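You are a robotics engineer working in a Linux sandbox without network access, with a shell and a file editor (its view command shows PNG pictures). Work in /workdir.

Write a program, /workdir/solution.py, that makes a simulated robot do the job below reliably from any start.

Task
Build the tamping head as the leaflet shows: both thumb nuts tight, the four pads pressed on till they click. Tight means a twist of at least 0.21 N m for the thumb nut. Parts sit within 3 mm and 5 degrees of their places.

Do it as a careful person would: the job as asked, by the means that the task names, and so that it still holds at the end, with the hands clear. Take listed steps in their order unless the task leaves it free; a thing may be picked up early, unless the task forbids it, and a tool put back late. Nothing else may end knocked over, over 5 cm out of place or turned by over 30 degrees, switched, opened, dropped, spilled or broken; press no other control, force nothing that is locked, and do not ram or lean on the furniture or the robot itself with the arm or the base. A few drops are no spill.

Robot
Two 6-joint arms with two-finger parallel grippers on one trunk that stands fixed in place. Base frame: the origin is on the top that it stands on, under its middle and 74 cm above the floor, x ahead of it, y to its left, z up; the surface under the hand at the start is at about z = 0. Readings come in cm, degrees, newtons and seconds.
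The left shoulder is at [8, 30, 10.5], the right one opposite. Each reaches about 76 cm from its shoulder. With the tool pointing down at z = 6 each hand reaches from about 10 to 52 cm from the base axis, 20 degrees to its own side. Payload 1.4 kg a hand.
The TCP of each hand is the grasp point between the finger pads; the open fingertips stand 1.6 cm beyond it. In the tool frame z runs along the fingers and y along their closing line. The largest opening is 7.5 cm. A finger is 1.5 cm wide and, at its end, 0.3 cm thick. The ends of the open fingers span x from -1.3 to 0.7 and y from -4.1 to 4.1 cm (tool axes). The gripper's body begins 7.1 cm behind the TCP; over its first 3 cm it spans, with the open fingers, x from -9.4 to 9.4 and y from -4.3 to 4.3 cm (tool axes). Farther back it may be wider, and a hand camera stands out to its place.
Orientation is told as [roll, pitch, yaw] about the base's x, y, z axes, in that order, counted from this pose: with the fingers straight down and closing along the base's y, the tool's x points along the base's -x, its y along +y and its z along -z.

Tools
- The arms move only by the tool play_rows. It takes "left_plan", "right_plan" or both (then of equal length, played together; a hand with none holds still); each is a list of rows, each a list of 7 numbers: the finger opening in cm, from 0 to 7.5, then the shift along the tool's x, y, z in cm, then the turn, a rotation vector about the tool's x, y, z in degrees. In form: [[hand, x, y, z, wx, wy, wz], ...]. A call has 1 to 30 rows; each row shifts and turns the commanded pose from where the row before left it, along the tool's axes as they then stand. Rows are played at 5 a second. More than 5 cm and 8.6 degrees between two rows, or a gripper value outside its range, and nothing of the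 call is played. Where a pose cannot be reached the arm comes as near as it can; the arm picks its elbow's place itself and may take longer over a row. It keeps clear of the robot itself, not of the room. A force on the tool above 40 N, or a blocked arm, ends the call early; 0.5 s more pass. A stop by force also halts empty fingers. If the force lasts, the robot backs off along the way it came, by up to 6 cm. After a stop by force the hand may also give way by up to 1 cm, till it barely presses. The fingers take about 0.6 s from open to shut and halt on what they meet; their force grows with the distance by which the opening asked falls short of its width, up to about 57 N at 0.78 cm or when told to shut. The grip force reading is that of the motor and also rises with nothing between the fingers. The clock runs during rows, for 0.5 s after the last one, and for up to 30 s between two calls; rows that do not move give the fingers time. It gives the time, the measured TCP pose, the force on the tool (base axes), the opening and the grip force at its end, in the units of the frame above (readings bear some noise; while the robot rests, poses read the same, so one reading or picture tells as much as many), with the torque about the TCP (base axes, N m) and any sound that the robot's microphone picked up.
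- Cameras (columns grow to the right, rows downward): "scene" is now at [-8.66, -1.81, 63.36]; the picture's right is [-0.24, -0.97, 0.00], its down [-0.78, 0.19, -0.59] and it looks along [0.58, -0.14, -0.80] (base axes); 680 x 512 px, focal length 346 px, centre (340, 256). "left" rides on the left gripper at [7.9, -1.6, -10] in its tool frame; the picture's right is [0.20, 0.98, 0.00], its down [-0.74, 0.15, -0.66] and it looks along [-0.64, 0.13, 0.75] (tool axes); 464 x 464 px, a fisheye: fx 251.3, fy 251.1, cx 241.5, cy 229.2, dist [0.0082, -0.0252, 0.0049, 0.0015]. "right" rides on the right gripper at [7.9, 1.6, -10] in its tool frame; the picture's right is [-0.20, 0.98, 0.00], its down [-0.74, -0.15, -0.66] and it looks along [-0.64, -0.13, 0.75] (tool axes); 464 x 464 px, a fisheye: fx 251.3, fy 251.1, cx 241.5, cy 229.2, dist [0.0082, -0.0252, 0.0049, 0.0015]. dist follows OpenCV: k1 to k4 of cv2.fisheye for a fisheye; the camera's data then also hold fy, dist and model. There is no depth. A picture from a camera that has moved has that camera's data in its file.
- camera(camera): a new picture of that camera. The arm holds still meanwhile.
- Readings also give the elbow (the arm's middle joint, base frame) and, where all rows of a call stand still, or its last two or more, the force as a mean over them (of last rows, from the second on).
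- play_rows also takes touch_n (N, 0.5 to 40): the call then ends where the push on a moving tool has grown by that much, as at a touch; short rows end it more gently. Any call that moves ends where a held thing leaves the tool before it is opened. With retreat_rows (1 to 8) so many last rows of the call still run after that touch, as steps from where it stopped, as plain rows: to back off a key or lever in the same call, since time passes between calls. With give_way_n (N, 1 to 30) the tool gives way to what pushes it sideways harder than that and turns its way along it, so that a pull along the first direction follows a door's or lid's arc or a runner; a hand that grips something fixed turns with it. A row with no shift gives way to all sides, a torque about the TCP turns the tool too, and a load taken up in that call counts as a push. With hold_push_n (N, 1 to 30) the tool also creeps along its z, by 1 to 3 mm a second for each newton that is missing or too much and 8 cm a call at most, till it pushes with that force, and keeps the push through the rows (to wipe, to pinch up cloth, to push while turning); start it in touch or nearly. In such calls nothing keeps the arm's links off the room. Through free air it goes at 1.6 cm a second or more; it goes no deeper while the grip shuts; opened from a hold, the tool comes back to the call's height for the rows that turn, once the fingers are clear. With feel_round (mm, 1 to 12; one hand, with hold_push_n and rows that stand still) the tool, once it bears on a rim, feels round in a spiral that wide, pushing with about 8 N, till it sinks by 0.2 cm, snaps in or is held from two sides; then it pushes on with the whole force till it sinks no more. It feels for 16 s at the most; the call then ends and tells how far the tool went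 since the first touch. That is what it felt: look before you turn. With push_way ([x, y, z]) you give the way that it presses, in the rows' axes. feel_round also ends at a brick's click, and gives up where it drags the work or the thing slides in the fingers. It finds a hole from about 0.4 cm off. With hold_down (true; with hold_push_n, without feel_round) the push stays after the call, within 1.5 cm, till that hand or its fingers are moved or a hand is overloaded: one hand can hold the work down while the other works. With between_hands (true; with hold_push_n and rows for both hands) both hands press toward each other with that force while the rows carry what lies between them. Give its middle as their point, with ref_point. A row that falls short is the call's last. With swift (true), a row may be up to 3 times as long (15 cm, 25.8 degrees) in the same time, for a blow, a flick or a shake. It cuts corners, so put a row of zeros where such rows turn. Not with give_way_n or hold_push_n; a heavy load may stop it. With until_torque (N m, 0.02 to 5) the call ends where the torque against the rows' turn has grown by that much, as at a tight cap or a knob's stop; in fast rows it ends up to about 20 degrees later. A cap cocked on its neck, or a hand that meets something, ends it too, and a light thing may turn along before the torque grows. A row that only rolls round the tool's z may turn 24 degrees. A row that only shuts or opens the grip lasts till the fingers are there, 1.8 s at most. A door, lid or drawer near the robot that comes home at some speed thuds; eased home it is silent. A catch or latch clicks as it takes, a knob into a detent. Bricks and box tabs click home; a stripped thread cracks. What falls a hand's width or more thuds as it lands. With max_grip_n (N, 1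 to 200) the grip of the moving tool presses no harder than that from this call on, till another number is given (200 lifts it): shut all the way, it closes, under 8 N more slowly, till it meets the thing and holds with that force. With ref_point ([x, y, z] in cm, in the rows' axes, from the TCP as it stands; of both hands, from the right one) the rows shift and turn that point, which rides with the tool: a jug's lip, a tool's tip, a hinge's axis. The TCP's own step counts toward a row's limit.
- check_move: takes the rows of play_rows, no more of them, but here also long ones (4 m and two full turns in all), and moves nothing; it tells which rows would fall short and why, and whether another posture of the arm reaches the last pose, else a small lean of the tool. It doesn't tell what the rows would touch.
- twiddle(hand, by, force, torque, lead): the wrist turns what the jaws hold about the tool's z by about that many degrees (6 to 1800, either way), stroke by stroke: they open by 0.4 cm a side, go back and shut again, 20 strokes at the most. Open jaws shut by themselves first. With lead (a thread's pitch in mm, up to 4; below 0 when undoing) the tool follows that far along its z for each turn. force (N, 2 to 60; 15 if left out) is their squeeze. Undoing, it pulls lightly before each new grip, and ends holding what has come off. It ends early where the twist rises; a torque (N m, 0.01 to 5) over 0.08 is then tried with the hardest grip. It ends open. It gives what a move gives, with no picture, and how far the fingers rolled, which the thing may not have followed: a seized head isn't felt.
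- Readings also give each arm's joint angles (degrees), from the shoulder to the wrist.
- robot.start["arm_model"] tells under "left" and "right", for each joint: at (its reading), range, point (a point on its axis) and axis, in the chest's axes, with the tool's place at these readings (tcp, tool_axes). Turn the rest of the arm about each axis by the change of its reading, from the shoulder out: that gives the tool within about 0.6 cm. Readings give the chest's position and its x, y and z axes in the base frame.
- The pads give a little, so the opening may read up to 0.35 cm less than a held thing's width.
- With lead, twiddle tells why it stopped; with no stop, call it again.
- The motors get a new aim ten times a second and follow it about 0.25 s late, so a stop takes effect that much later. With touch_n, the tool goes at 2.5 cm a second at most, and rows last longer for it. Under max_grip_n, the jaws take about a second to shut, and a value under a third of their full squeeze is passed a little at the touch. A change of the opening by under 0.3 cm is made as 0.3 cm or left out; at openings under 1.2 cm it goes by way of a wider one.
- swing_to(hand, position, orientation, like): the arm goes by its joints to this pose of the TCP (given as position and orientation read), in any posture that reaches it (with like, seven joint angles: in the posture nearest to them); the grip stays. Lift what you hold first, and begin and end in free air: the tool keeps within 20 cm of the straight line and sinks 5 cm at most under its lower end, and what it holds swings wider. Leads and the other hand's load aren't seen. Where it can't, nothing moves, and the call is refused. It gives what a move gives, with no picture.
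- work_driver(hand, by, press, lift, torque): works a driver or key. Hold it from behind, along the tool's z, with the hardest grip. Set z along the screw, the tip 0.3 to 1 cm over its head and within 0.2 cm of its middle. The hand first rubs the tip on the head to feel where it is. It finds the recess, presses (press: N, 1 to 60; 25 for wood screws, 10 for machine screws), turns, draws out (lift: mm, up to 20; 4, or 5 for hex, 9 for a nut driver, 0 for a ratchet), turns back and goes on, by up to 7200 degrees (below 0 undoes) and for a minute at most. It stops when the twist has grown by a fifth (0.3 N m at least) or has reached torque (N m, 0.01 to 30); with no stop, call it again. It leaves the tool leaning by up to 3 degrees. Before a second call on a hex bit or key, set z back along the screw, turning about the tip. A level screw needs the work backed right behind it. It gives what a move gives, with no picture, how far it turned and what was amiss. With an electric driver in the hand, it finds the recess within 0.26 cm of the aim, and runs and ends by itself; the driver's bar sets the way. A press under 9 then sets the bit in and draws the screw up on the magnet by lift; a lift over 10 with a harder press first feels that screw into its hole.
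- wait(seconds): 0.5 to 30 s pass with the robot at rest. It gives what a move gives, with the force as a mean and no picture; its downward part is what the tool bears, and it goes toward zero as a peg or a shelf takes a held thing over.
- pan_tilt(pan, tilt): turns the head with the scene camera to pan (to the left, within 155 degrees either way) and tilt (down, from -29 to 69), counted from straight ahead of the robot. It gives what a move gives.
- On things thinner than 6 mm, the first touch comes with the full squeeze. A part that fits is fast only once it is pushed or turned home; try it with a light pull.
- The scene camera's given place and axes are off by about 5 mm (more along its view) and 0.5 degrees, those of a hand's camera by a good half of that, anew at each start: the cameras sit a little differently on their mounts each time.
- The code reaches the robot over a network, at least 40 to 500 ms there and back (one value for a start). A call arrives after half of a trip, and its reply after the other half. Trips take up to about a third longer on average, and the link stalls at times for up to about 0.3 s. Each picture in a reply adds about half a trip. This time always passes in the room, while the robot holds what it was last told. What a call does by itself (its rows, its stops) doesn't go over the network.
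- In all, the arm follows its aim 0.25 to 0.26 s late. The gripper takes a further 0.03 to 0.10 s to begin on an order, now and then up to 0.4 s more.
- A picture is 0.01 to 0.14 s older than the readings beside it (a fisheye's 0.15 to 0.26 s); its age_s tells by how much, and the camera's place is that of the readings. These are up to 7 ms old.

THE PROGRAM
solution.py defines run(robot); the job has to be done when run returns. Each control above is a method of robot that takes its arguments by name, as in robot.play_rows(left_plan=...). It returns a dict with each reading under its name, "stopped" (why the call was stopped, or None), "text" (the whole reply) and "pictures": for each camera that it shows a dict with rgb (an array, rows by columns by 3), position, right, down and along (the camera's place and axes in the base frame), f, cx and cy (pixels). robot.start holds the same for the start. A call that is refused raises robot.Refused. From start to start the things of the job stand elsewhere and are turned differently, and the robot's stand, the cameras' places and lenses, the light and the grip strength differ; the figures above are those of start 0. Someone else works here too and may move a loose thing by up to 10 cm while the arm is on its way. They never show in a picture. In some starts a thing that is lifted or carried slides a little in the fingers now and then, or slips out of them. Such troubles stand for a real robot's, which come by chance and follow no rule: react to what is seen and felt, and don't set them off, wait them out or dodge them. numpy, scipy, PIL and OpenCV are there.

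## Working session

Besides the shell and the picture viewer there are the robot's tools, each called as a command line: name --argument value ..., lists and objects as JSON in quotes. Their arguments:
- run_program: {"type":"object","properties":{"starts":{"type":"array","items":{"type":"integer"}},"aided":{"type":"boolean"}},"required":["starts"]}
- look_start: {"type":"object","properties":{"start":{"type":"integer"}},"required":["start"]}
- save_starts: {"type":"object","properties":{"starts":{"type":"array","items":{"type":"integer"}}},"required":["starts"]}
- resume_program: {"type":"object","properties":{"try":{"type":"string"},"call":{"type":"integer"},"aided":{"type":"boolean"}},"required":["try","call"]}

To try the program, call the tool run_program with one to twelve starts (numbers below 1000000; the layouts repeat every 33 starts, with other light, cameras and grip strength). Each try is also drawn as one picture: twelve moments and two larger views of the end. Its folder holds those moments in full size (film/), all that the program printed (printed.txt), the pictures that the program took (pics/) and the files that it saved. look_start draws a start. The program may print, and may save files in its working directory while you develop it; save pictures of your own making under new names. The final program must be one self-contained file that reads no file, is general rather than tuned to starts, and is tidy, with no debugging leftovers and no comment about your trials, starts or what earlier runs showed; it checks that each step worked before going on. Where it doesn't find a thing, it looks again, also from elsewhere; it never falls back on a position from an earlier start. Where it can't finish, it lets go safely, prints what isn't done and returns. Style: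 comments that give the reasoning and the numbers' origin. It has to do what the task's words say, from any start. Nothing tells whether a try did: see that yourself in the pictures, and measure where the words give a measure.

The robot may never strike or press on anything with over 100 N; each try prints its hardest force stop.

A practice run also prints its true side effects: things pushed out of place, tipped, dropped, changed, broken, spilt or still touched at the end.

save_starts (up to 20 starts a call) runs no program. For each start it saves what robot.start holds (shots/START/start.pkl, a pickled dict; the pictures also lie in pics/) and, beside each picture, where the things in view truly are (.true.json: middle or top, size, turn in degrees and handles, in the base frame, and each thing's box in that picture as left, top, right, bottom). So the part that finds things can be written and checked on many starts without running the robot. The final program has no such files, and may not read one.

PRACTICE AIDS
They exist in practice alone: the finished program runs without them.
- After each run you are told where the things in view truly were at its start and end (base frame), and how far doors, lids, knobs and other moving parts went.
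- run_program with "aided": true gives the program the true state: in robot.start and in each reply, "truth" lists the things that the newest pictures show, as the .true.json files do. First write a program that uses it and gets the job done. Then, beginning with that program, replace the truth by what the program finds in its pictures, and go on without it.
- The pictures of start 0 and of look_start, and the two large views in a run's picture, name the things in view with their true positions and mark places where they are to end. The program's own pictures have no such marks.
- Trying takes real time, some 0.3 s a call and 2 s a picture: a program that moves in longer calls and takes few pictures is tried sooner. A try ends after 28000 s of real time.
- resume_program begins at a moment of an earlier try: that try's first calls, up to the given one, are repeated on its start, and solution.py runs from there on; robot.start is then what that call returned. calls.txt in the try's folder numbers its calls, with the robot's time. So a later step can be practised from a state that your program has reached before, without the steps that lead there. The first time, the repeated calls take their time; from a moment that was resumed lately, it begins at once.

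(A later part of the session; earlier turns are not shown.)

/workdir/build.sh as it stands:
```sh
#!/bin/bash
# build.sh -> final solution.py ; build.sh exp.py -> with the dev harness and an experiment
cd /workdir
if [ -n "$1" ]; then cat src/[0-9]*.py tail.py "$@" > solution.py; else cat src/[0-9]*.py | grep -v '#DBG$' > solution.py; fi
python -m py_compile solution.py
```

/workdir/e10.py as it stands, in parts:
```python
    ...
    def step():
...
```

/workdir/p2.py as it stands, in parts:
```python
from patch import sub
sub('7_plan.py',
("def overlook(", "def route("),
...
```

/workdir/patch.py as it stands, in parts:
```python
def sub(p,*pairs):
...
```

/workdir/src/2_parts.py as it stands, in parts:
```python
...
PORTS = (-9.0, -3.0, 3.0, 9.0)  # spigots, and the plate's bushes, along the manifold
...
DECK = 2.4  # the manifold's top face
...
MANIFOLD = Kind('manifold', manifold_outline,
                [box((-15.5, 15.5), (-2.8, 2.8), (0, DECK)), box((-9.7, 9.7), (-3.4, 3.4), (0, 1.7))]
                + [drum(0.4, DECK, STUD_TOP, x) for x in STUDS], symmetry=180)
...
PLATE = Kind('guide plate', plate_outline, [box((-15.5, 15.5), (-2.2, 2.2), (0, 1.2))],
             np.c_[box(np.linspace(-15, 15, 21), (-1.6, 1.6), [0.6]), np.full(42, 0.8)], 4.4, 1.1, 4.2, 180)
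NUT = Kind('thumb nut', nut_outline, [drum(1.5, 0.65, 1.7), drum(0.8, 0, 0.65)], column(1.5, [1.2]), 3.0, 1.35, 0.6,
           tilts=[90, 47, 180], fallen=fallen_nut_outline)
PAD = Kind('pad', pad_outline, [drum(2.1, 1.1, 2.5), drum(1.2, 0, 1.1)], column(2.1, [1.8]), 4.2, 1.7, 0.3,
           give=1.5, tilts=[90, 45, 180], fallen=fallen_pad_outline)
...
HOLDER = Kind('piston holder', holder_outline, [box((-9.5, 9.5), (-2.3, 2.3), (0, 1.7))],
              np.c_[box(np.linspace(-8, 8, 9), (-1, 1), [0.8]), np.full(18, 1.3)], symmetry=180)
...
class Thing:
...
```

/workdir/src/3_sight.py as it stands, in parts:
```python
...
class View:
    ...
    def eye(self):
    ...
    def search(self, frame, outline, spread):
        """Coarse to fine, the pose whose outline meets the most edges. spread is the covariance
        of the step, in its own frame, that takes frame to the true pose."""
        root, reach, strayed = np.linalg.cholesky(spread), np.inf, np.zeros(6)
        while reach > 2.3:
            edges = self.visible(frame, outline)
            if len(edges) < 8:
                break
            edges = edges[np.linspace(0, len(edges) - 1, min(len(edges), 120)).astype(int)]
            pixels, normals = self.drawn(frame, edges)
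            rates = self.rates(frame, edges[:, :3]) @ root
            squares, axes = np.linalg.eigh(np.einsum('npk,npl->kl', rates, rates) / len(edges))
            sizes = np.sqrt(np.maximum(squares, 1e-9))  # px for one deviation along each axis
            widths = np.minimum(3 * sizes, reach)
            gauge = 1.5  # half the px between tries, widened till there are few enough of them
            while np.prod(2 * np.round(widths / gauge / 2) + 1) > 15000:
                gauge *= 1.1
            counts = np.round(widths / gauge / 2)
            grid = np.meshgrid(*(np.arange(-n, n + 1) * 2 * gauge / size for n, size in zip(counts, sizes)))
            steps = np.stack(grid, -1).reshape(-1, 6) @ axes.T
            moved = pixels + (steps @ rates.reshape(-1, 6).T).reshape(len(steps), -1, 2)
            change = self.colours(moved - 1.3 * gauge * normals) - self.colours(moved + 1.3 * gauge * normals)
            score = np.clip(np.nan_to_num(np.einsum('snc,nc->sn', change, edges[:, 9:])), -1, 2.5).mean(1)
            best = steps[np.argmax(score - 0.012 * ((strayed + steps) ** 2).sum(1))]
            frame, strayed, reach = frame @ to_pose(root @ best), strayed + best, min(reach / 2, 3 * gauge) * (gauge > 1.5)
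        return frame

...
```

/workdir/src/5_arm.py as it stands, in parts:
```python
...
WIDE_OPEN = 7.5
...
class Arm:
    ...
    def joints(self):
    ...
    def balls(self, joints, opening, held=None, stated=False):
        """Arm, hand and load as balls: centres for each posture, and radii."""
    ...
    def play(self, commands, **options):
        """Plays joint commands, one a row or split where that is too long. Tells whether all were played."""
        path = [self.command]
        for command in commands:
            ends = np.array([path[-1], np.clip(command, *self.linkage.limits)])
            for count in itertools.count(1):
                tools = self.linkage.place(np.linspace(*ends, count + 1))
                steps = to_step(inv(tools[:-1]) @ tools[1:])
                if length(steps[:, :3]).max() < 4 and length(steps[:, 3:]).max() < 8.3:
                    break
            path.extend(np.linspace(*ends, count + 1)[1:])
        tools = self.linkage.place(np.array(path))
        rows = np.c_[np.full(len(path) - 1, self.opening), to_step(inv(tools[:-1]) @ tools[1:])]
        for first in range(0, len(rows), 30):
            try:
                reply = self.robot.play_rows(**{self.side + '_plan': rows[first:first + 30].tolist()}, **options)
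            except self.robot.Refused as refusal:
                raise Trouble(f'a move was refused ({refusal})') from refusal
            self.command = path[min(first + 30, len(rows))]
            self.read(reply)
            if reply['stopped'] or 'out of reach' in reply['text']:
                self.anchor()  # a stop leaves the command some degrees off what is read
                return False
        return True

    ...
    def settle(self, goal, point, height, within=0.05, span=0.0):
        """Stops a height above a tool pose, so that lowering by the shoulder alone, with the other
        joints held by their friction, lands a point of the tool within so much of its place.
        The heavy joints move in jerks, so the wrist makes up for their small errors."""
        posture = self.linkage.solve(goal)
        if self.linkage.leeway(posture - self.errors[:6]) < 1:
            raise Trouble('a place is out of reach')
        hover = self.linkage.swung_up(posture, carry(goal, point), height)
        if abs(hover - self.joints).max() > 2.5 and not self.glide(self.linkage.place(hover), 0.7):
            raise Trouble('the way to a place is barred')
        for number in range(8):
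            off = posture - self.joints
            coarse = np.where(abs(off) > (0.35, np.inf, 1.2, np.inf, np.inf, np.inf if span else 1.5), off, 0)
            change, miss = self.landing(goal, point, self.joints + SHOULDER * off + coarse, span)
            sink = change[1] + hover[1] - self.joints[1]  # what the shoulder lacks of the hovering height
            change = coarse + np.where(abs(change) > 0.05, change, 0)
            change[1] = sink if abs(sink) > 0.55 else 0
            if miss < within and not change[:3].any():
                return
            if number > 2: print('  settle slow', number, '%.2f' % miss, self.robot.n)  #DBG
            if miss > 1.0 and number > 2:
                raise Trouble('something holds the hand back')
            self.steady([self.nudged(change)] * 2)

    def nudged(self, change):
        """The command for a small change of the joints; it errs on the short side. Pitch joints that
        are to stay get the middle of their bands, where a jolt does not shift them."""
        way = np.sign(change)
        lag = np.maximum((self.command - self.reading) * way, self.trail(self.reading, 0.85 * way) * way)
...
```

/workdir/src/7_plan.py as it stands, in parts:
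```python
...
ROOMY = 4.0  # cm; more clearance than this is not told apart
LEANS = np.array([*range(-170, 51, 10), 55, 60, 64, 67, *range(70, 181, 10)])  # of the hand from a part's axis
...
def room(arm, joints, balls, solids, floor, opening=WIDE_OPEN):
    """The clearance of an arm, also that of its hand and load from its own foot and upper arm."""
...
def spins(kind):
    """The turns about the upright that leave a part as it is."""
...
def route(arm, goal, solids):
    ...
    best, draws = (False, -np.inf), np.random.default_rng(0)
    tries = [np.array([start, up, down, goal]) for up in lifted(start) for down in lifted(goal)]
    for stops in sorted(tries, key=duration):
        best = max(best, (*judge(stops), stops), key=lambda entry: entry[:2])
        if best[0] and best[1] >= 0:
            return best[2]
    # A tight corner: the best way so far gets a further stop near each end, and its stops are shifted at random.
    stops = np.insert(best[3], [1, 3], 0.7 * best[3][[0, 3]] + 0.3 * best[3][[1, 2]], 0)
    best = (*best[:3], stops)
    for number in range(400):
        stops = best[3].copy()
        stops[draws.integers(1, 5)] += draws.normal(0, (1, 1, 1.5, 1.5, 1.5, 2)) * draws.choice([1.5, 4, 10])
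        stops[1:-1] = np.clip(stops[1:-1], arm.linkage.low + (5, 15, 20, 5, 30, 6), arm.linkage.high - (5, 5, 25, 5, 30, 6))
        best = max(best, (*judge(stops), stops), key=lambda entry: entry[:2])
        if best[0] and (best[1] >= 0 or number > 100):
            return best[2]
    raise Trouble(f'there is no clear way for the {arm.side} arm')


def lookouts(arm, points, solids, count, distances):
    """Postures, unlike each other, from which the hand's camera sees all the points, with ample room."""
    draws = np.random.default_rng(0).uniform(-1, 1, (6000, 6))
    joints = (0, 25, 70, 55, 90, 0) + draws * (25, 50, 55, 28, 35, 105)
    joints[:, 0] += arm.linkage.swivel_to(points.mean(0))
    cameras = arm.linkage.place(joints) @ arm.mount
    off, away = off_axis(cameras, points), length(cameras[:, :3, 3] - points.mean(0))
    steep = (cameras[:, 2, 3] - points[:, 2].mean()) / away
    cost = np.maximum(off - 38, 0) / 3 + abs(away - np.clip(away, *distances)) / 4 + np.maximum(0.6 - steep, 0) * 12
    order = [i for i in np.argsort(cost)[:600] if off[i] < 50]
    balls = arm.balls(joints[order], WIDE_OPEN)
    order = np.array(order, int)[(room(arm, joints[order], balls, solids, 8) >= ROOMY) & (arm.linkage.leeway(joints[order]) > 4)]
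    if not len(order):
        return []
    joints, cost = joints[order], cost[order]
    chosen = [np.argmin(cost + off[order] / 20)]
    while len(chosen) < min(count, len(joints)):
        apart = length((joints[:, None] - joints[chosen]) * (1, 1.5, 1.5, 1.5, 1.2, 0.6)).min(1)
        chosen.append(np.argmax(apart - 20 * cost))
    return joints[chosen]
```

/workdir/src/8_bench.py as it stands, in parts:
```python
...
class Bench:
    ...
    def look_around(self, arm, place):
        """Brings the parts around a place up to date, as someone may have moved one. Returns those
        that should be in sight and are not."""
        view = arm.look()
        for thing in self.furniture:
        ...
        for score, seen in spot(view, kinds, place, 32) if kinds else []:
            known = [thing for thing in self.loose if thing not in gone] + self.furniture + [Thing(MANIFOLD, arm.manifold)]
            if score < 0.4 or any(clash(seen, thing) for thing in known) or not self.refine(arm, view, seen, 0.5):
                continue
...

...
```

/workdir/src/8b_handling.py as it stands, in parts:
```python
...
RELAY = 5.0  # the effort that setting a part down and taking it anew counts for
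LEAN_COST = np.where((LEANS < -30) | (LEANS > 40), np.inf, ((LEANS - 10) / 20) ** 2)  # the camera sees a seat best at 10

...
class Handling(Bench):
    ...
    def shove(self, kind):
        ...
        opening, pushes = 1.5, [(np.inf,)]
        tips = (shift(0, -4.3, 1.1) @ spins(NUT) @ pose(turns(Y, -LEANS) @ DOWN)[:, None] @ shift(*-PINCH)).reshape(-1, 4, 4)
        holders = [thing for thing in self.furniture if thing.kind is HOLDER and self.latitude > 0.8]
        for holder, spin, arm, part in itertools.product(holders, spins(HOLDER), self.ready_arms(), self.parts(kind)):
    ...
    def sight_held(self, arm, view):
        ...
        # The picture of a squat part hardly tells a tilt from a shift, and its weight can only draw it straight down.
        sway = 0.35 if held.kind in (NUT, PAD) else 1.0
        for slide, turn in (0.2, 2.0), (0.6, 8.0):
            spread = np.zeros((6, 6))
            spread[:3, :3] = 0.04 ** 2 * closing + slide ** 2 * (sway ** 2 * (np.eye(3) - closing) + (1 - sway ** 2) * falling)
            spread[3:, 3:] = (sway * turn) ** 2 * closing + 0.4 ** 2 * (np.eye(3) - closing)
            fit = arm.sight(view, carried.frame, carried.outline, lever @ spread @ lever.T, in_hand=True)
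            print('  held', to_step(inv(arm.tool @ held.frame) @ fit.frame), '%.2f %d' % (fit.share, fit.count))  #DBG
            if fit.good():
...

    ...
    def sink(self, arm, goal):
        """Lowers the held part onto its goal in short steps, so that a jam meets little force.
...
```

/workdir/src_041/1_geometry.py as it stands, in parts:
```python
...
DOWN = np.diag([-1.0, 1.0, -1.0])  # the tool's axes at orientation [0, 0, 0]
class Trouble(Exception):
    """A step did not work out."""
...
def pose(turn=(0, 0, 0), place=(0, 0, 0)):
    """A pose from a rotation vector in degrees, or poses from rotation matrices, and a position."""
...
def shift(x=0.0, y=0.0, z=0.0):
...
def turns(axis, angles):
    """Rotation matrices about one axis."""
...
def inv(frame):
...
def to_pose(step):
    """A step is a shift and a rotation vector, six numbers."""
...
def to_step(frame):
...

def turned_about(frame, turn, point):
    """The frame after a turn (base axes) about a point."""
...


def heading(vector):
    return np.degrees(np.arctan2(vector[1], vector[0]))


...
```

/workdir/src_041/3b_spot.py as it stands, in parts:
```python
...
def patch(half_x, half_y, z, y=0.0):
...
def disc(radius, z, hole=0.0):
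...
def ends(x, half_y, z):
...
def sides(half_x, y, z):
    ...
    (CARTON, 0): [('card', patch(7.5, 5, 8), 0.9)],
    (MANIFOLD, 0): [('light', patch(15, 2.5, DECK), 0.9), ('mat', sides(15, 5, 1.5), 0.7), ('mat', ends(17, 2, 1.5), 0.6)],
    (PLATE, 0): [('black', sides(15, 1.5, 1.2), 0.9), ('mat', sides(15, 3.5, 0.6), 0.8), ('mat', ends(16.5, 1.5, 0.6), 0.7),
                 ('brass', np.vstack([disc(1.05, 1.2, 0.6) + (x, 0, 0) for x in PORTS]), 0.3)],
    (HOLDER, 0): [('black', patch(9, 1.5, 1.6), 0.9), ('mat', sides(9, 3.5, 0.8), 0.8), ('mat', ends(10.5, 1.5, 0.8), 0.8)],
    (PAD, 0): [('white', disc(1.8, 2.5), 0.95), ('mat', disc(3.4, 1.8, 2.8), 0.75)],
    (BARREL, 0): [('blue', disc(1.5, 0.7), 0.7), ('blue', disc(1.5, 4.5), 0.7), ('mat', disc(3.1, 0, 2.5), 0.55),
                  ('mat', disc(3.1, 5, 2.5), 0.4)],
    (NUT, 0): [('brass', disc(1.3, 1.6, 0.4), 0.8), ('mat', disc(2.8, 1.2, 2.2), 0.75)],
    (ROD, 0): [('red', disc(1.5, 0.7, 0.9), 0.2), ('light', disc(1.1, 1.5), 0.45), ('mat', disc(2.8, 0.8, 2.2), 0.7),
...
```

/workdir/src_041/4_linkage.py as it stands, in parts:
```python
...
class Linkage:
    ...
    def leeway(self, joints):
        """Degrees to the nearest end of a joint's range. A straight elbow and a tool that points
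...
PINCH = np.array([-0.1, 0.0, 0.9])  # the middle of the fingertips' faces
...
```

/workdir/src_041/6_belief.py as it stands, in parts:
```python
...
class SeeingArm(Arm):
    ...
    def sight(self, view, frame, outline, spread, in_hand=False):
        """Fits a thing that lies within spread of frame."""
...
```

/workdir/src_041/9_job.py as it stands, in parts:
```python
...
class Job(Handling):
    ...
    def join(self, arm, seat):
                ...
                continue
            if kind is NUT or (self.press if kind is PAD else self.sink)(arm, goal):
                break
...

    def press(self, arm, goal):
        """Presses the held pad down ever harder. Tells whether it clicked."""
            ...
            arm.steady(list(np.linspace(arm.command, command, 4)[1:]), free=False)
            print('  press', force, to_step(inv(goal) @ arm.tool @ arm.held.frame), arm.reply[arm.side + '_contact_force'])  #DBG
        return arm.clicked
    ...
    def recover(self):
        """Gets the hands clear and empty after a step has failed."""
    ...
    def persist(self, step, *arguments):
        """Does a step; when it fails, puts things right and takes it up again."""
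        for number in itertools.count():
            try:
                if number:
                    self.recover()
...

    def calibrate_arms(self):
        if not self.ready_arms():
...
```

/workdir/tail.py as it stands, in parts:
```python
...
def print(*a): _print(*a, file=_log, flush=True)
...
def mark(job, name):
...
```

```bash
cd /workdir && cat > p1.py <<'E'
from patch import sub
sub('1_geometry.py',("def turned_about(","def heading("),"")
sub('3_sight.py',
"            frame, strayed, reach = frame @ to_pose(root @ best), strayed + best, min(reach / 2, 3 * gauge) * (gauge > 1.5)\n",
"            frame, strayed = frame @ to_pose(root @ best), strayed + best\n            reach = min(reach / 2, 3 * gauge) * (gauge > 1.5)\n")
sub('3b_spot.py',
("    (MANIFOLD, 0): [(","    (PAD, 0):"),
"""    (MANIFOLD, 0): [('light', patch(15, 2.5, DECK), 0.9), ('mat', sides(15, 5, 1.5), 0.7),
                    ('mat', ends(17, 2, 1.5), 0.6)],
    (PLATE, 0): [('black', sides(15, 1.5, 1.2), 0.9), ('mat', sides(15, 3.5, 0.6), 0.8),
                 ('mat', ends(16.5, 1.5, 0.6), 0.7),
                 ('brass', np.vstack([disc(1.05, 1.2, 0.6) + (x, 0, 0) for x in PORTS]), 0.3)],
    (HOLDER, 0): [('black', patch(9, 1.5, 1.6), 0.9), ('mat', sides(9, 3.5, 0.8), 0.8),
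                  ('mat', ends(10.5, 1.5, 0.8), 0.8)],
""")
sub('7_plan.py',
"    best = (*best[:3], stops)\n","    best = (*best[:3], stops)\n    low, high = arm.linkage.low + (5, 15, 20, 5, 30, 6), arm.linkage.high - (5, 5, 25, 5, 30, 6)\n",
"np.clip(stops[1:-1], arm.linkage.low + (5, 15, 20, 5, 30, 6), arm.linkage.high - (5, 5, 25, 5, 30, 6))","np.clip(stops[1:-1], low, high)",
"""    balls = arm.balls(joints[order], WIDE_OPEN)
    order = np.array(order, int)[(room(arm, joints[order], balls, solids, 8) >= ROOMY) & (arm.linkage.leeway(joints[order]) > 4)]
""","""    gaps = room(arm, joints[order], arm.balls(joints[order], WIDE_OPEN), solids, 8)
    order = np.array(order, int)[(gaps >= ROOMY) & (arm.linkage.leeway(joints[order]) > 4)]
""",
"    order = [i for i in np.argsort(cost)[:600] if off[i] < 50]\n","    order = [i for i in np.argsort(cost)[:600] if off[i] < 50]\n    if not order:\n        return []\n")
sub('8_bench.py',
"""            known = [thing for thing in self.loose if thing not in gone] + self.furniture + [Thing(MANIFOLD, arm.manifold)]
""","""            known = [thing for thing in self.loose + self.furniture if thing not in gone]
            known.append(Thing(MANIFOLD, arm.manifold))
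""")
sub('8b_handling.py',
"LEAN_COST = np.where((LEANS < -30) | (LEANS > 40), np.inf, ((LEANS - 10) / 20) ** 2)  # the camera sees a seat best at 10",
"# The camera sees a seat best when the hand leans by 10 degrees.\nLEAN_COST = np.where((LEANS < -30) | (LEANS > 40), np.inf, ((LEANS - 10) / 20) ** 2)",
"        tips = (shift(0, -4.3, 1.1) @ spins(NUT) @ pose(turns(Y, -LEANS) @ DOWN)[:, None] @ shift(*-PINCH)).reshape(-1, 4, 4)\n",
"        leaning = pose(turns(Y, -LEANS) @ DOWN)[:, None] @ shift(*-PINCH)\n        tips = (shift(0, -4.3, 1.1) @ spins(NUT) @ leaning).reshape(-1, 4, 4)  # beside the holder's middle\n",
("        sway = 0.35 if","            fit = arm.sight(view, carried"),
"""        sway = 0.35 if held.kind in (NUT, PAD) else 1.0
        sliding = sway ** 2 * (np.eye(3) - closing) + (1 - sway ** 2) * falling
        for slide, turn in (0.2, 2.0), (0.6, 8.0):
            spread = np.zeros((6, 6))
            spread[:3, :3] = 0.04 ** 2 * closing + slide ** 2 * sliding
            spread[3:, 3:] = (sway * turn) ** 2 * closing + 0.4 ** 2 * (np.eye(3) - closing)
""")
sub('5_arm.py',
"        path = [self.command]\n","        if np.isnan(commands).any():\n            raise Trouble('a move is out of reach')\n        path = [self.command]\n")
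sub('9_job.py',
"(self.press if kind is PAD else self.sink)(arm, goal)","(self.press(arm) if kind is PAD else self.sink(arm, goal))",
"def press(self, arm, goal):","def press(self, arm):",
"print('  press', force, to_step(inv(goal) @ arm.tool @ arm.held.frame), ","print('  press', force, ",
("        for number in itertools.count():\n            try:\n                if number:","    def calibrate_arms"),
"""        for number in range(8):
            try:
                if number:
                    self.recover()
                result, self.attempt = step(*arguments), None
                return result
            except Trouble as trouble:
                reason = str(trouble)
                print('TROUBLE', trouble, self.robot.n, traceback.format_exc().split('\\n')[-5].strip()[-40:])  #DBG
            except ValueError:  # a pose that is out of reach has no joint angles to plan with
                reason = 'a move could not be worked out'
                print('TROUBLE VALUE', self.robot.n, traceback.format_exc())  #DBG
            mark(self, 'trouble%d' % self.robot.n)  #DBG
            print(f'A step has failed, as {reason}.')
        raise Trouble(reason)

""")
E
python p1.py && ./build.sh && python lint.py && (timeout 500 python dry.py 15 0 2>&1 | tail -12 | cut -c1-200)
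```

```text
once: []
unused in manifold_outline {'eye'}
unused in leaflet_outline {'eye'}
undefined: set()
2346 lines
15 ok plans 18 max 14 strokes ['216', '168'] rows 2961 56s []
0 ok plans 16 max 7 strokes ['216', '160'] rows 2554 43s []
```

```bash
cd /workdir && ./build.sh e0.py && rm -rf src_043 && cp -r src src_043
```

```text
(no output)
```

run_program --starts '[114,147,123,113,99,102,106,119,126,127,128,129]' --aided true

```text
start 114: the program ran to its end; ended at 3004 s after 1199 calls; force stops 0; side effects: none; picture: runs/043_start114/film.png
truly, at the start (base frame, cm): air manifold middle [31.3, 3.1, 5.0], turned 55.0 degrees; cylinder barrel middle [74.8, 14.7, 2.5], turned -116.0 degrees; piston rod middle [57.7, 18.9, 3.8], turned 7.0 degrees; cylinder barrel middle [70.4, 45.6, 2.5], turned -72.0 degrees; piston rod middle [50.2, 21.7, 3.8], turned -52.0 degrees; cylinder barrel middle [79.6, 30.4, 2.5], turned -101.0 degrees; piston rod middle [47.4, 46.7, 3.8], turned -175.0 degrees; cylinder barrel middle [38.8, 40.1, 2.5], turned 89.0 degrees; piston rod middle [24.5, 31.3, 3.8], turned 140.0 degrees; guide plate middle [32.6, 21.2, 0.6], turned -135.0 degrees; tamping pad middle [47.3, -1.0, 1.3], turned -125.0 degrees; tamping pad middle [34.4, -20.3, 1.3], turned 68.0 degrees; tamping pad middle [6.8, -7.9, 1.3], turned 58.0 degrees; tamping pad middle [15.3, 21.4, 1.3], turned -119.0 degrees; thumb nut middle [12.5, 8.7, 0.9], turned 22.0 degrees; thumb nut middle [36.9, -9.3, 0.9], turned -123.0 degrees
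truly, at the end (base frame, cm): air manifold middle [31.3, 3.1, 5.0], turned 55.0 degrees; cylinder barrel middle [26.2, -4.2, 4.9], turned -136.0 degrees; cylinder barrel middle [29.6, 0.7, 4.9], turned -169.0 degrees; piston rod middle [36.4, 10.5, 6.8], turned -75.0 degrees; cylinder barrel middle [36.4, 10.5, 4.9], turned -70.0 degrees; piston rod middle [29.6, 0.7, 6.8], turned 110.0 degrees; cylinder barrel middle [33.1, 5.6, 4.9], turned 35.0 degrees; piston rod middle [26.2, -4.3, 6.8], turned 75.0 degrees; guide plate middle [31.3, 3.1, 8.0], turned -125.0 degrees; tamping pad middle [33.0, 5.6, 10.9], turned -142.0 degrees; tamping pad middle [29.6, 0.7, 10.9], turned 104.0 degrees; tamping pad middle [26.2, -4.3, 10.9], turned -16.0 degrees; tamping pad middle [36.4, 10.5, 10.9], turned 164.0 degrees; thumb nut middle [39.1, 14.4, 9.4], turned 25.0 degrees; thumb nut middle [23.5, -8.1, 9.5], turned -112.0 degrees
ok last ['pad0', 'end'] troubles 10 real 3478

start 147: the program ran to its end; ended at 2418 s after 956 calls; force stops 0; side effects: none; picture: runs/043_start147/film.png
truly, at the start (base frame, cm): air manifold middle [31.3, 3.1, 5.0], turned 55.0 degrees; cylinder barrel middle [74.8, 14.7, 2.5], turned -116.0 degrees; piston rod middle [57.7, 18.9, 3.8], turned 7.0 degrees; piston rod middle [50.2, 21.7, 3.8], turned -52.0 degrees; cylinder barrel middle [79.6, 30.4, 2.5], turned -101.0 degrees; piston rod middle [47.4, 46.7, 3.8], turned -175.0 degrees; cylinder barrel middle [38.8, 40.1, 2.5], turned 89.0 degrees; piston rod middle [24.5, 31.3, 3.8], turned 140.0 degrees; guide plate middle [32.6, 21.2, 0.6], turned -135.0 degrees; tamping pad middle [47.3, -1.0, 1.3], turned -125.0 degrees; tamping pad middle [34.4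, -20.3, 1.3], turned 68.0 degrees; tamping pad middle [6.8, -7.9, 1.3], turned 58.0 degrees; tamping pad middle [15.3, 21.4, 1.3], turned -119.0 degrees; thumb nut middle [12.5, 8.7, 0.9], turned 22.0 degrees; thumb nut middle [36.9, -9.3, 0.9], turned -123.0 degrees; piston seals carton middle [30.4, -43.1, 4.0], turned -139.0 degrees
truly, at the end (base frame, cm): air manifold middle [31.3, 3.1, 5.0], turned 55.0 degrees; cylinder barrel middle [26.2, -4.3, 4.9], turned 131.0 degrees; cylinder barrel middle [29.6, 0.7, 4.9], turned -178.0 degrees; piston rod middle [26.2, -4.3, 6.8], turned 8.0 degrees; cylinder barrel middle [36.4, 10.6, 4.9], turned 144.0 degrees; piston rod middle [29.6, 0.6, 6.8], turned 113.0 degrees; cylinder barrel middle [33.0, 5.6, 4.9], turned 35.0 degrees; piston rod middle [36.4, 10.6, 6.8], turned 125.0 degrees; guide plate middle [31.2, 3.1, 8.0], turned 56.0 degrees; tamping pad middle [32.9, 5.6, 10.9], turned -149.0 degrees; tamping pad middle [29.6, 0.6, 10.9], turned 104.0 degrees; tamping pad middle [26.2, -4.3, 10.9], turned -17.0 degrees; tamping pad middle [36.4, 10.6, 10.9], turned 176.0 degrees; thumb nut middle [39.1, 14.4, 9.4], turned 0.0 degrees; thumb nut middle [23.5, -8.1, 9.5], turned -105.0 degrees
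ok last ['pad0', 'end'] troubles 3 real 3091

start 123: the program ran to its end; ended at 1737 s after 719 calls; force stops 0; side effects: none; picture: runs/043_start123/film.png
truly, at the start (base frame, cm): air manifold middle [35.2, 7.9, 5.0], turned -137.0 degrees; cylinder barrel middle [38.7, 50.9, 2.5], turned -74.0 degrees; piston rod middle [29.6, 31.8, 3.8], turned 133.0 degrees; cylinder barrel middle [47.8, 36.3, 2.5], turned -54.0 degrees; piston rod middle [55.3, 7.8, 3.8], turned -111.0 degrees; cylinder barrel middle [75.2, 17.2, 2.5], turned -56.0 degrees; piston rod middle [69.7, 35.8, 3.8], turned 102.0 degrees; cylinder barrel middle [56.3, 40.4, 2.5], turned 147.0 degrees; piston rod middle [48.3, 21.8, 3.8], turned -172.0 degrees; guide plate middle [31.5, 19.9, 0.6], turned 38.0 degrees; tamping pad middle [23.8, -27.0, 1.3], turned -83.0 degrees; tamping pad middle [19.6, -10.4, 1.3], turned -171.0 degrees; tamping pad middle [29.5, -11.3, 1.3], turned -100.0 degrees; tamping pad middle [13.6, 3.2, 1.3], turned -59.0 degrees; thumb nut middle [15.1, -15.6, 0.9], turned -50.0 degrees; thumb nut middle [40.8, -6.9, 0.9], turned 109.0 degrees
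truly, at the end (base frame, cm): air manifold middle [35.2, 7.9, 5.0], turned -137.0 degrees; cylinder barrel middle [37.4, 9.9, 4.9], turned -101.0 degrees; cylinder barrel middle [33.0, 5.9, 4.9], turned -100.0 degrees; cylinder barrel middle [28.7, 1.7, 4.9], turned -104.0 degrees; cylinder barrel middle [41.7, 14.1, 4.9], turned 141.0 degrees; guide plate middle [35.2, 7.9, 8.0], turned 43.0 degrees; tamping pad middle [28.7, 1.7, 10.9], turned -30.0 degrees; tamping pad middle [41.7, 14.1, 10.9], turned -87.0 degrees; tamping pad middle [33.0, 5.9, 10.9], turned -86.0 degrees; tamping pad middle [37.4, 10.0, 10.9], turned 64.0 degrees; thumb nut middle [45.2, 17.3, 9.4], turned -35.0 degrees; thumb nut middle [25.3, -1.5, 9.5], turned 128.0 degrees
ok last ['pad0', 'end'] troubles 0 real 2486

start 113: the program ran to its end; ended at 1804 s after 770 calls; force stops 0; side effects: none; picture: runs/043_start113/film.png
truly, at the start (base frame, cm): air manifold middle [34.7, 7.2, 5.0], turned -134.0 degrees; cylinder barrel middle [43.4, 47.2, 2.5], turned -161.0 degrees; piston rod middle [68.1, 24.4, 3.8], turned 21.0 degrees; cylinder barrel middle [51.4, 34.4, 2.5], turned 59.0 degrees; piston rod middle [55.0, 10.2, 3.8], turned 88.0 degrees; piston rod middle [76.6, 28.3, 3.8], turned -142.0 degrees; cylinder barrel middle [44.4, -1.0, 2.5], turned 66.0 degrees; piston rod middle [53.4, 48.3, 3.8], turned -134.0 degrees; guide plate middle [27.7, 30.3, 0.6], turned 64.0 degrees; tamping pad middle [36.2, -9.6, 1.3], turned -18.0 degrees; tamping pad middle [17.1, -10.4, 1.3], turned -75.0 degrees; tamping pad middle [6.1, -13.9, 1.3], turned -166.0 degrees; tamping pad middle [28.2, -12.3, 1.3], turned -172.0 degrees; thumb nut middle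 [14.7, 15.8, 0.9], turned -10.0 degrees; thumb nut middle [34.0, -3.5, 0.9], turned 133.0 degrees; piston seals carton middle [26.9, -46.7, 4.0], turned -139.0 degrees
truly, at the end (base frame, cm): air manifold middle [34.6, 7.2, 5.0], turned -134.0 degrees; cylinder barrel middle [32.5, 5.1, 4.9], turned 153.0 degrees; cylinder barrel middle [36.7, 9.4, 4.9], turned 14.0 degrees; cylinder barrel middle [40.8, 13.7, 4.9], turned 171.0 degrees; cylinder barrel middle [28.4, 0.7, 4.9], turned 94.0 degrees; piston rod middle [36.7, 9.4, 6.8], turned 162.0 degrees; guide plate middle [34.6, 7.2, 8.0], turned 46.0 degrees; tamping pad middle [40.8, 13.7, 10.9], turned -3.0 degrees; tamping pad middle [28.4, 0.7, 10.9], turned -79.0 degrees; tamping pad middle [36.7, 9.4, 10.9], turned 111.0 degrees; tamping pad middle [32.5, 5.1, 10.9], turned -156.0 degrees; thumb nut middle [25.1, -2.7, 9.5], turned -30.0 degrees; thumb nut middle [44.1, 17.1, 9.4], turned 164.0 degrees
ok last ['pad0', 'end'] troubles 2 real 2537

start 99: the program ran to its end; ended at 1667 s after 737 calls; force stops 0; side effects: none; picture: runs/043_start99/film.png
truly, at the start (base frame, cm): air manifold middle [32.7, -12.9, 5.0], turned -88.0 degrees; cylinder barrel middle [27.3, 13.0, 2.5], turned 71.0 degrees; piston rod middle [46.0, -6.0, 3.8], turned -93.0 degrees; cylinder barrel middle [24.7, 20.1, 2.5], turned -67.0 degrees; piston rod middle [59.8, 10.8, 3.8], turned -145.0 degrees; cylinder barrel middle [47.6, -0.9, 2.5], turned -129.0 degrees; piston rod middle [19.9, 14.7, 3.8], turned -167.0 degrees; cylinder barrel middle [54.3, 17.6, 2.5], turned -174.0 degrees; piston rod middle [47.6, 6.5, 3.8], turned -158.0 degrees; guide plate middle [19.9, -17.8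, 0.6], turned -110.0 degrees; tamping pad middle [47.4, -44.7, 1.3], turned 23.0 degrees; tamping pad middle [34.1, -49.2, 1.3], turned -152.0 degrees; tamping pad middle [47.4, -20.1, 1.3], turned -72.0 degrees; tamping pad middle [24.1, -38.0, 1.3], turned 120.0 degrees; thumb nut middle [38.9, -32.8, 0.9], turned 21.0 degrees; thumb nut middle [43.2, -12.7, 0.9], turned 131.0 degrees
truly, at the end (base frame, cm): air manifold middle [32.7, -12.9, 5.0], turned -88.0 degrees; cylinder barrel middle [32.8, -15.9, 4.9], turned 42.0 degrees; piston rod middle [32.8, -15.9, 6.8], turned -91.0 degrees; cylinder barrel middle [32.4, -3.9, 4.9], turned -96.0 degrees; piston rod middle [32.6, -9.9, 6.8], turned -142.0 degrees; cylinder barrel middle [33.0, -21.9, 4.9], turned -105.0 degrees; cylinder barrel middle [32.7, -9.9, 4.9], turned 137.0 degrees; piston rod middle [32.4, -3.9, 6.8], turned 175.0 degrees; guide plate middle [32.7, -12.9, 8.0], turned -88.0 degrees; tamping pad middle [32.8, -15.9, 10.9], turned 75.0 degrees; tamping pad middle [32.6, -9.9, 10.9], turned -60.0 degrees; tamping pad middle [32.4, -3.9, 10.9], turned -41.0 degrees; tamping pad middle [33.0, -21.9, 10.9], turned 173.0 degrees; thumb nut middle [33.2, -26.6, 9.5], turned 28.0 degrees; thumb nut middle [32.2, 0.8, 9.4], turned 80.0 degrees
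ok last ['pad0', 'end'] troubles 1 real 2383

start 102: the program ran to its end; ended at 1739 s after 724 calls; force stops 0; side effects: none; picture: runs/043_start102/film.png
truly, at the start (base frame, cm): air manifold middle [32.8, 7.3, 5.0], turned -128.0 degrees; cylinder barrel middle [36.8, 51.7, 2.5], turned 75.0 degrees; piston rod middle [54.6, 40.4, 3.8], turned -120.0 degrees; cylinder barrel middle [49.0, 28.6, 2.5], turned 120.0 degrees; piston rod middle [42.6, 32.2, 3.8], turned -144.0 degrees; cylinder barrel middle [23.0, 26.4, 2.5], turned -42.0 degrees; piston rod middle [42.8, 41.2, 3.8], turned 10.0 degrees; cylinder barrel middle [56.7, 48.1, 2.5], turned 146.0 degrees; piston rod middle [51.0, 17.2, 3.8], turned 37.0 degrees; guide plate middle [26.5, 17.1, 0.6], turned -138.0 degrees; tamping pad middle [16.2, 19.4, 1.3], turned 146.0 degrees; tamping pad middle [24.3, -13.8, 1.3], turned -90.0 degrees; tamping pad middle [33.8, -7.8, 1.3], turned 38.0 degrees; tamping pad middle [12.8, -22.4, 1.3], turned 101.0 degrees; thumb nut middle [42.8, 1.4, 0.9], turned 151.0 degrees; thumb nut middle [39.8, -4.2, 0.9], turned -94.0 degrees
truly, at the end (base frame, cm): air manifold middle [32.8, 7.4, 5.0], turned -127.0 degrees; cylinder barrel middle [30.9, 5.0, 4.9], turned -32.0 degrees; cylinder barrel middle [34.6, 9.8, 4.9], turned 81.0 degrees; cylinder barrel middle [27.3, 0.2, 4.9], turned -120.0 degrees; cylinder barrel middle [38.2, 14.5, 4.9], turned 158.0 degrees; guide plate middle [32.8, 7.4, 8.0], turned -127.0 degrees; tamping pad middle [34.6, 9.8, 10.9], turned 130.0 degrees; tamping pad middle [30.9, 5.0, 10.9], turned -87.0 degrees; tamping pad middle [27.3, 0.3, 10.9], turned -39.0 degrees; tamping pad middle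 [38.2, 14.6, 10.9], turned 174.0 degrees; thumb nut middle [41.1, 18.3, 9.4], turned 112.0 degrees; thumb nut middle [24.5, -3.5, 9.5], turned -76.0 degrees
ok last ['pad0', 'end'] troubles 2 real 2370

start 106: the program ran to its end; ended at 1623 s after 696 calls; force stops 0; side effects: none; picture: runs/043_start106/film.png
truly, at the start (base frame, cm): air manifold middle [38.4, -14.8, 5.0], turned -90.0 degrees; cylinder barrel middle [20.0, 7.8, 2.5], turned 101.0 degrees; piston rod middle [27.6, 12.8, 3.8], turned -36.0 degrees; cylinder barrel middle [11.4, 0.4, 2.5], turned -18.0 degrees; piston rod middle [31.4, -15.1, 3.8], turned -73.0 degrees; cylinder barrel middle [10.3, 13.1, 2.5], turned 46.0 degrees; piston rod middle [31.6, 27.3, 3.8], turned 54.0 degrees; cylinder barrel middle [51.2, 26.6, 2.5], turned 126.0 degrees; piston rod middle [51.2, 9.2, 3.8], turned -37.0 degrees; guide plate middle [23.9, -12.8, 0.6], turned -87.0 degrees; tamping pad middle [12.5, -9.0, 1.3], turned 175.0 degrees; tamping pad middle [33.3, -52.9, 1.3], turned -73.0 degrees; tamping pad middle [13.5, -23.4, 1.3], turned -65.0 degrees; tamping pad middle [22.1, -39.1, 1.3], turned 156.0 degrees; thumb nut middle [34.5, -35.2, 0.9], turned 147.0 degrees; thumb nut middle [40.0, -34.9, 0.9], turned -174.0 degrees
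truly, at the end (base frame, cm): air manifold middle [38.4, -14.8, 5.0], turned -90.0 degrees; cylinder barrel middle [38.5, -11.8, 4.9], turned 82.0 degrees; piston rod middle [38.4, -17.8, 6.8], turned -77.0 degrees; cylinder barrel middle [38.4, -23.8, 4.9], turned 12.0 degrees; piston rod middle [38.3, -23.8, 6.8], turned -82.0 degrees; cylinder barrel middle [38.4, -17.8, 4.9], turned -15.0 degrees; piston rod middle [38.4, -5.8, 6.8], turned 12.0 degrees; cylinder barrel middle [38.5, -5.8, 4.9], turned 56.0 degrees; piston rod middle [38.4, -11.8, 6.8], turned -67.0 degrees; guide plate middle [38.4, -14.8, 8.0], turned -90.0 degrees; tamping pad middle [38.4, -11.8, 10.9], turned 144.0 degrees; tamping pad middle [38.4, -17.8, 10.9], turned -13.0 degrees; tamping pad middle [38.3, -23.8, 10.9], turned -175.0 degrees; tamping pad middle [38.4, -5.8, 10.9], turned -164.0 degrees; thumb nut middle [38.4, -28.5, 9.5], turned 109.0 degrees; thumb nut middle [38.5, -1.1, 9.4], turned 118.0 degrees
ok last ['pad0', 'end'] troubles 1 real 2370

start 119: the program ran to its end; ended at 1509 s after 716 calls; force stops 0; side effects: none; picture: runs/043_start119/film.png
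truly, at the start (base frame, cm): air manifold middle [33.5, 0.1, 5.0], turned -92.0 degrees; cylinder barrel middle [8.1, 15.1, 2.5], turned 135.0 degrees; piston rod middle [44.6, 42.8, 3.8], turned -78.0 degrees; cylinder barrel middle [31.7, 31.8, 2.5], turned 87.0 degrees; piston rod middle [34.6, 19.4, 3.8], turned -31.0 degrees; cylinder barrel middle [56.9, 28.6, 2.5], turned 162.0 degrees; piston rod middle [32.6, 25.3, 3.8], turned -101.0 degrees; cylinder barrel middle [46.8, 6.8, 2.5], turned -14.0 degrees; piston rod middle [44.5, 13.3, 3.8], turned 159.0 degrees; guide plate middle [22.8, 22.5, 0.6], turned 82.0 degrees; tamping pad middle [54.3, -24.3, 1.3], turned 25.0 degrees; tamping pad middle [49.4, -8.6, 1.3], turned 105.0 degrees; tamping pad middle [31.2, -25.5, 1.3], turned 32.0 degrees; tamping pad middle [41.5, -22.6, 1.3], turned -58.0 degrees; thumb nut middle [46.1, -2.0, 0.9], turned -112.0 degrees; thumb nut middle [23.4, -31.3, 0.9], turned -162.0 degrees
truly, at the end (base frame, cm): air manifold middle [33.5, 0.1, 5.0], turned -92.0 degrees; cylinder barrel middle [33.7, 9.1, 4.9], turned 104.0 degrees; piston rod middle [33.5, 3.0, 6.8], turned -140.0 degrees; cylinder barrel middle [33.3, -3.0, 4.9], turned 35.0 degrees; cylinder barrel middle [33.5, 3.1, 4.9], turned 111.0 degrees; piston rod middle [33.7, 9.0, 6.8], turned -112.0 degrees; cylinder barrel middle [33.1, -9.0, 4.9], turned -35.0 degrees; guide plate middle [33.4, 0.1, 8.0], turned 88.0 degrees; tamping pad middle [33.3, -3.0, 10.9], turned 73.0 degrees; tamping pad middle [33.7, 9.0, 10.9], turned 133.0 degrees; tamping pad middle [33.1, -9.0, 10.9], turned 82.0 degrees; tamping pad middle [33.5, 3.0, 10.9], turned -20.0 degrees; thumb nut middle [33.9, 13.8,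 9.4], turned -134.0 degrees; thumb nut middle [33.0, -13.6, 9.5], turned -126.0 degrees
ok last ['pad0', 'end'] troubles 0 real 2218

start 126: the program ran to its end; ended at 1410 s after 668 calls; force stops 0; side effects: none; picture: runs/043_start126/film.png
truly, at the start (base frame, cm): air manifold middle [32.9, -22.8, 5.0], turned -93.0 degrees; cylinder barrel middle [32.1, 2.0, 2.5], turned 110.0 degrees; piston rod middle [45.3, -9.0, 3.8], turned 106.0 degrees; cylinder barrel middle [16.7, -9.0, 2.5], turned 168.0 degrees; piston rod middle [23.8, 8.4, 3.8], turned 171.0 degrees; cylinder barrel middle [13.8, 0.3, 2.5], turned -64.0 degrees; piston rod middle [45.3, -23.2, 3.8], turned 39.0 degrees; cylinder barrel middle [42.1, -14.4, 2.5], turned -36.0 degrees; piston rod middle [22.5, 1.2, 3.8], turned -140.0 degrees; guide plate middle [23.3, -21.0, 0.6], turned -89.0 degrees; tamping pad middle [29.3, -43.7, 1.3], turned 115.0 degrees; tamping pad middle [14.7, -44.0, 1.3], turned -111.0 degrees; tamping pad middle [39.1, -58.0, 1.3], turned 82.0 degrees; tamping pad middle [16.3, -26.1, 1.3], turned -171.0 degrees; thumb nut middle [38.7, -45.8, 0.9], turned -81.0 degrees; thumb nut middle [31.0, -51.7, 0.9], turned -77.0 degrees
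truly, at the end (base frame, cm): air manifold middle [32.9, -22.8, 5.0], turned -93.0 degrees; cylinder barrel middle [32.7, -25.8, 4.9], turned 66.0 degrees; piston rod middle [33.3, -13.8, 6.8], turned 103.0 degrees; cylinder barrel middle [33.0, -19.8, 4.9], turned 175.0 degrees; piston rod middle [33.0, -19.8, 6.8], turned 128.0 degrees; cylinder barrel middle [32.4, -31.8, 4.9], turned -177.0 degrees; piston rod middle [32.7, -25.8, 6.8], turned 47.0 degrees; cylinder barrel middle [33.3, -13.8, 4.9], turned 1.0 degrees; piston rod middle [32.3, -31.8, 6.8], turned 157.0 degrees; guide plate middle [32.8, -22.8, 8.0], turned -93.0 degrees; tamping pad middle [33.0, -19.8, 10.9], turned -107.0 degrees; tamping pad middle [33.3, -13.8, 10.9], turned -54.0 degrees; thumb nut middle [33.6, -9.1, 9.4], turned -70.0 degrees
ok last ['pad0', 'end'] troubles 0 real 2132

start 127: the program ran to its end; ended at 1651 s after 717 calls; force stops 0; side effects: none; picture: runs/043_start127/film.png
truly, at the start (base frame, cm): air manifold middle [31.5, -22.8, 5.0], turned -92.0 degrees; cylinder barrel middle [7.4, -6.6, 2.5], turned 144.0 degrees; piston rod middle [28.7, 25.2, 3.8], turned -10.0 degrees; cylinder barrel middle [41.5, -8.5, 2.5], turned 79.0 degrees; piston rod middle [30.3, -0.6, 3.8], turned 112.0 degrees; cylinder barrel middle [40.1, -17.8, 2.5], turned 63.0 degrees; piston rod middle [48.4, 3.1, 3.8], turned 120.0 degrees; cylinder barrel middle [26.4, 16.6, 2.5], turned 79.0 degrees; piston rod middle [12.7, 13.0, 3.8], turned 155.0 degrees; guide plate middle [23.0, -22.0, 0.6], turned -90.0 degrees; tamping pad middle [14.5, -25.5, 1.3], turned -168.0 degrees; tamping pad middle [31.0, -44.7, 1.3], turned -20.0 degrees; tamping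 pad middle [57.4, -47.6, 1.3], turned 62.0 degrees; thumb nut middle [42.6, -24.4, 0.9], turned 32.0 degrees; thumb nut middle [32.2, -58.0, 0.9], turned -32.0 degrees; piston holder middle [41.0, 7.0, 0.8], turned -90.0 degrees
truly, at the end (base frame, cm): air manifold middle [31.5, -22.8, 5.0], turned -92.0 degrees; cylinder barrel middle [31.2, -31.8, 4.9], turned 87.0 degrees; cylinder barrel middle [31.6, -19.9, 4.9], turned 128.0 degrees; cylinder barrel middle [31.4, -25.8, 4.9], turned 50.0 degrees; cylinder barrel middle [31.8, -13.8, 4.9], turned 54.0 degrees; piston rod middle [31.6, -19.8, 6.8], turned 106.0 degrees; guide plate middle [31.5, -22.9, 8.0], turned -92.0 degrees; tamping pad middle [31.6, -19.8, 10.9], turned -110.0 degrees; tamping pad middle [31.1, -31.8, 10.9], turned -142.0 degrees; tamping pad middle [31.3, -25.9, 10.9], turned 28.0 degrees; tamping pad middle [31.8, -13.9, 10.9], turned 169.0 degrees; thumb nut middle [32.1, -9.1, 9.4], turned 36.0 degrees
ok last ['pad0', 'end'] troubles 2 real 2355

start 128: the program ran to its end; ended at 1791 s after 706 calls; force stops 0; side effects: none; picture: runs/043_start128/film.png
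truly, at the start (base frame, cm): air manifold middle [30.4, 6.1, 5.0], turned -91.0 degrees; cylinder barrel middle [39.2, 23.4, 2.5], turned -109.0 degrees; piston rod middle [27.7, 48.4, 3.8], turned -88.0 degrees; cylinder barrel middle [38.5, 14.7, 2.5], turned -171.0 degrees; piston rod middle [46.5, 51.4, 3.8], turned 99.0 degrees; cylinder barrel middle [40.8, 3.5, 2.5], turned -161.0 degrees; piston rod middle [34.0, 28.2, 3.8], turned 77.0 degrees; cylinder barrel middle [26.4, 53.9, 2.5], turned -119.0 degrees; piston rod middle [29.3, 43.2, 3.8], turned 36.0 degrees; guide plate middle [22.9, 9.4, 0.6], turned -90.0 degrees; tamping pad middle [40.6, -6.9, 1.3], turned 112.0 degrees; tamping pad middle [13.6, -9.3, 1.3], turned 2.0 degrees; tamping pad middle [27.8, -27.5, 1.3], turned 71.0 degrees; tamping pad middle [42.9, -14.8, 1.3], turned 163.0 degrees; thumb nut middle [7.9, 1.1, 0.9], turned -58.0 degrees; thumb nut middle [24.3, -15.8, 0.9], turned -54.0 degrees
truly, at the end (base frame, cm): air manifold middle [30.3, 6.1, 5.0], turned -91.0 degrees; cylinder barrel middle [30.2, 3.1, 4.9], turned -161.0 degrees; cylinder barrel middle [30.1, -2.9, 4.9], turned 136.0 degrees; cylinder barrel middle [30.3, 9.1, 4.9], turned -153.0 degrees; piston rod middle [30.2, 3.0, 6.8], turned 36.0 degrees; cylinder barrel middle [30.4, 15.1, 4.9], turned 99.0 degrees; piston rod middle [30.4, 15.1, 6.8], turned -4.0 degrees; guide plate middle [30.2, 6.1, 8.0], turned -91.0 degrees; tamping pad middle [30.3, 9.1, 10.9], turned 131.0 degrees; tamping pad middle [30.4, 15.1, 10.9], turned -30.0 degrees; tamping pad middle [30.1, -2.9, 10.9], turned 129.0 degrees; tamping pad middle [30.2, 3.0, 10.9], turned -157.0 degrees; thumb nut middle [30.6, 19.8, 9.4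], turned -15.0 degrees; thumb nut middle [30.0, -7.6, 9.5], turned -36.0 degrees
ok last ['pad0', 'end'] troubles 0 real 2454

start 129: the program ran to its end; ended at 1566 s after 698 calls; force stops 0; side effects: none; picture: runs/043_start129/film.png
truly, at the start (base frame, cm): air manifold middle [33.0, -5.2, 5.0], turned -84.0 degrees; cylinder barrel middle [25.6, 40.4, 2.5], turned -86.0 degrees; piston rod middle [31.9, 21.1, 3.8], turned -67.0 degrees; cylinder barrel middle [48.1, 1.1, 2.5], turned -154.0 degrees; piston rod middle [42.9, 1.9, 3.8], turned -88.0 degrees; cylinder barrel middle [32.7, 43.4, 2.5], turned -125.0 degrees; piston rod middle [13.9, 21.0, 3.8], turned -13.0 degrees; cylinder barrel middle [15.8, 12.6, 2.5], turned 16.0 degrees; piston rod middle [7.8, 7.6, 3.8], turned -161.0 degrees; guide plate middle [22.3, 0.5, 0.6], turned -89.0 degrees; tamping pad middle [10.5, -8.1, 1.3], turned 100.0 degrees; tamping pad middle [56.4, -35.8, 1.3], turned -70.0 degrees; tamping pad middle [36.1, -33.0, 1.3], turned -168.0 degrees; tamping pad middle [51.0, -25.5, 1.3], turned -39.0 degrees; thumb nut middle [48.3, -16.3, 0.9], turned -4.0 degrees; thumb nut middle [41.7, -8.9, 0.9], turned 120.0 degrees
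truly, at the end (base frame, cm): air manifold middle [33.0, -5.2, 5.0], turned -84.0 degrees; cylinder barrel middle [32.6, -2.2, 4.9], turned -170.0 degrees; piston rod middle [32.0, 3.7, 6.8], turned -92.0 degrees; cylinder barrel middle [33.9, -14.2, 4.9], turned 141.0 degrees; piston rod middle [32.7, -2.3, 6.8], turned -103.0 degrees; cylinder barrel middle [32.0, 3.7, 4.9], turned 139.0 degrees; cylinder barrel middle [33.3, -8.3, 4.9], turned 41.0 degrees; guide plate middle [33.0, -5.3, 8.0], turned -84.0 degrees; tamping pad middle [33.2, -8.3, 10.9], turned 97.0 degrees; tamping pad middle [32.0, 3.7, 10.9], turned 56.0 degrees; tamping pad middle [32.7, -2.3, 10.9], turned -2.0 degrees; thumb nut middle [31.6, 8.4, 9.4], turned 101.0 degrees
ok last ['pad0', 'end'] troubles 1 real 2261
```

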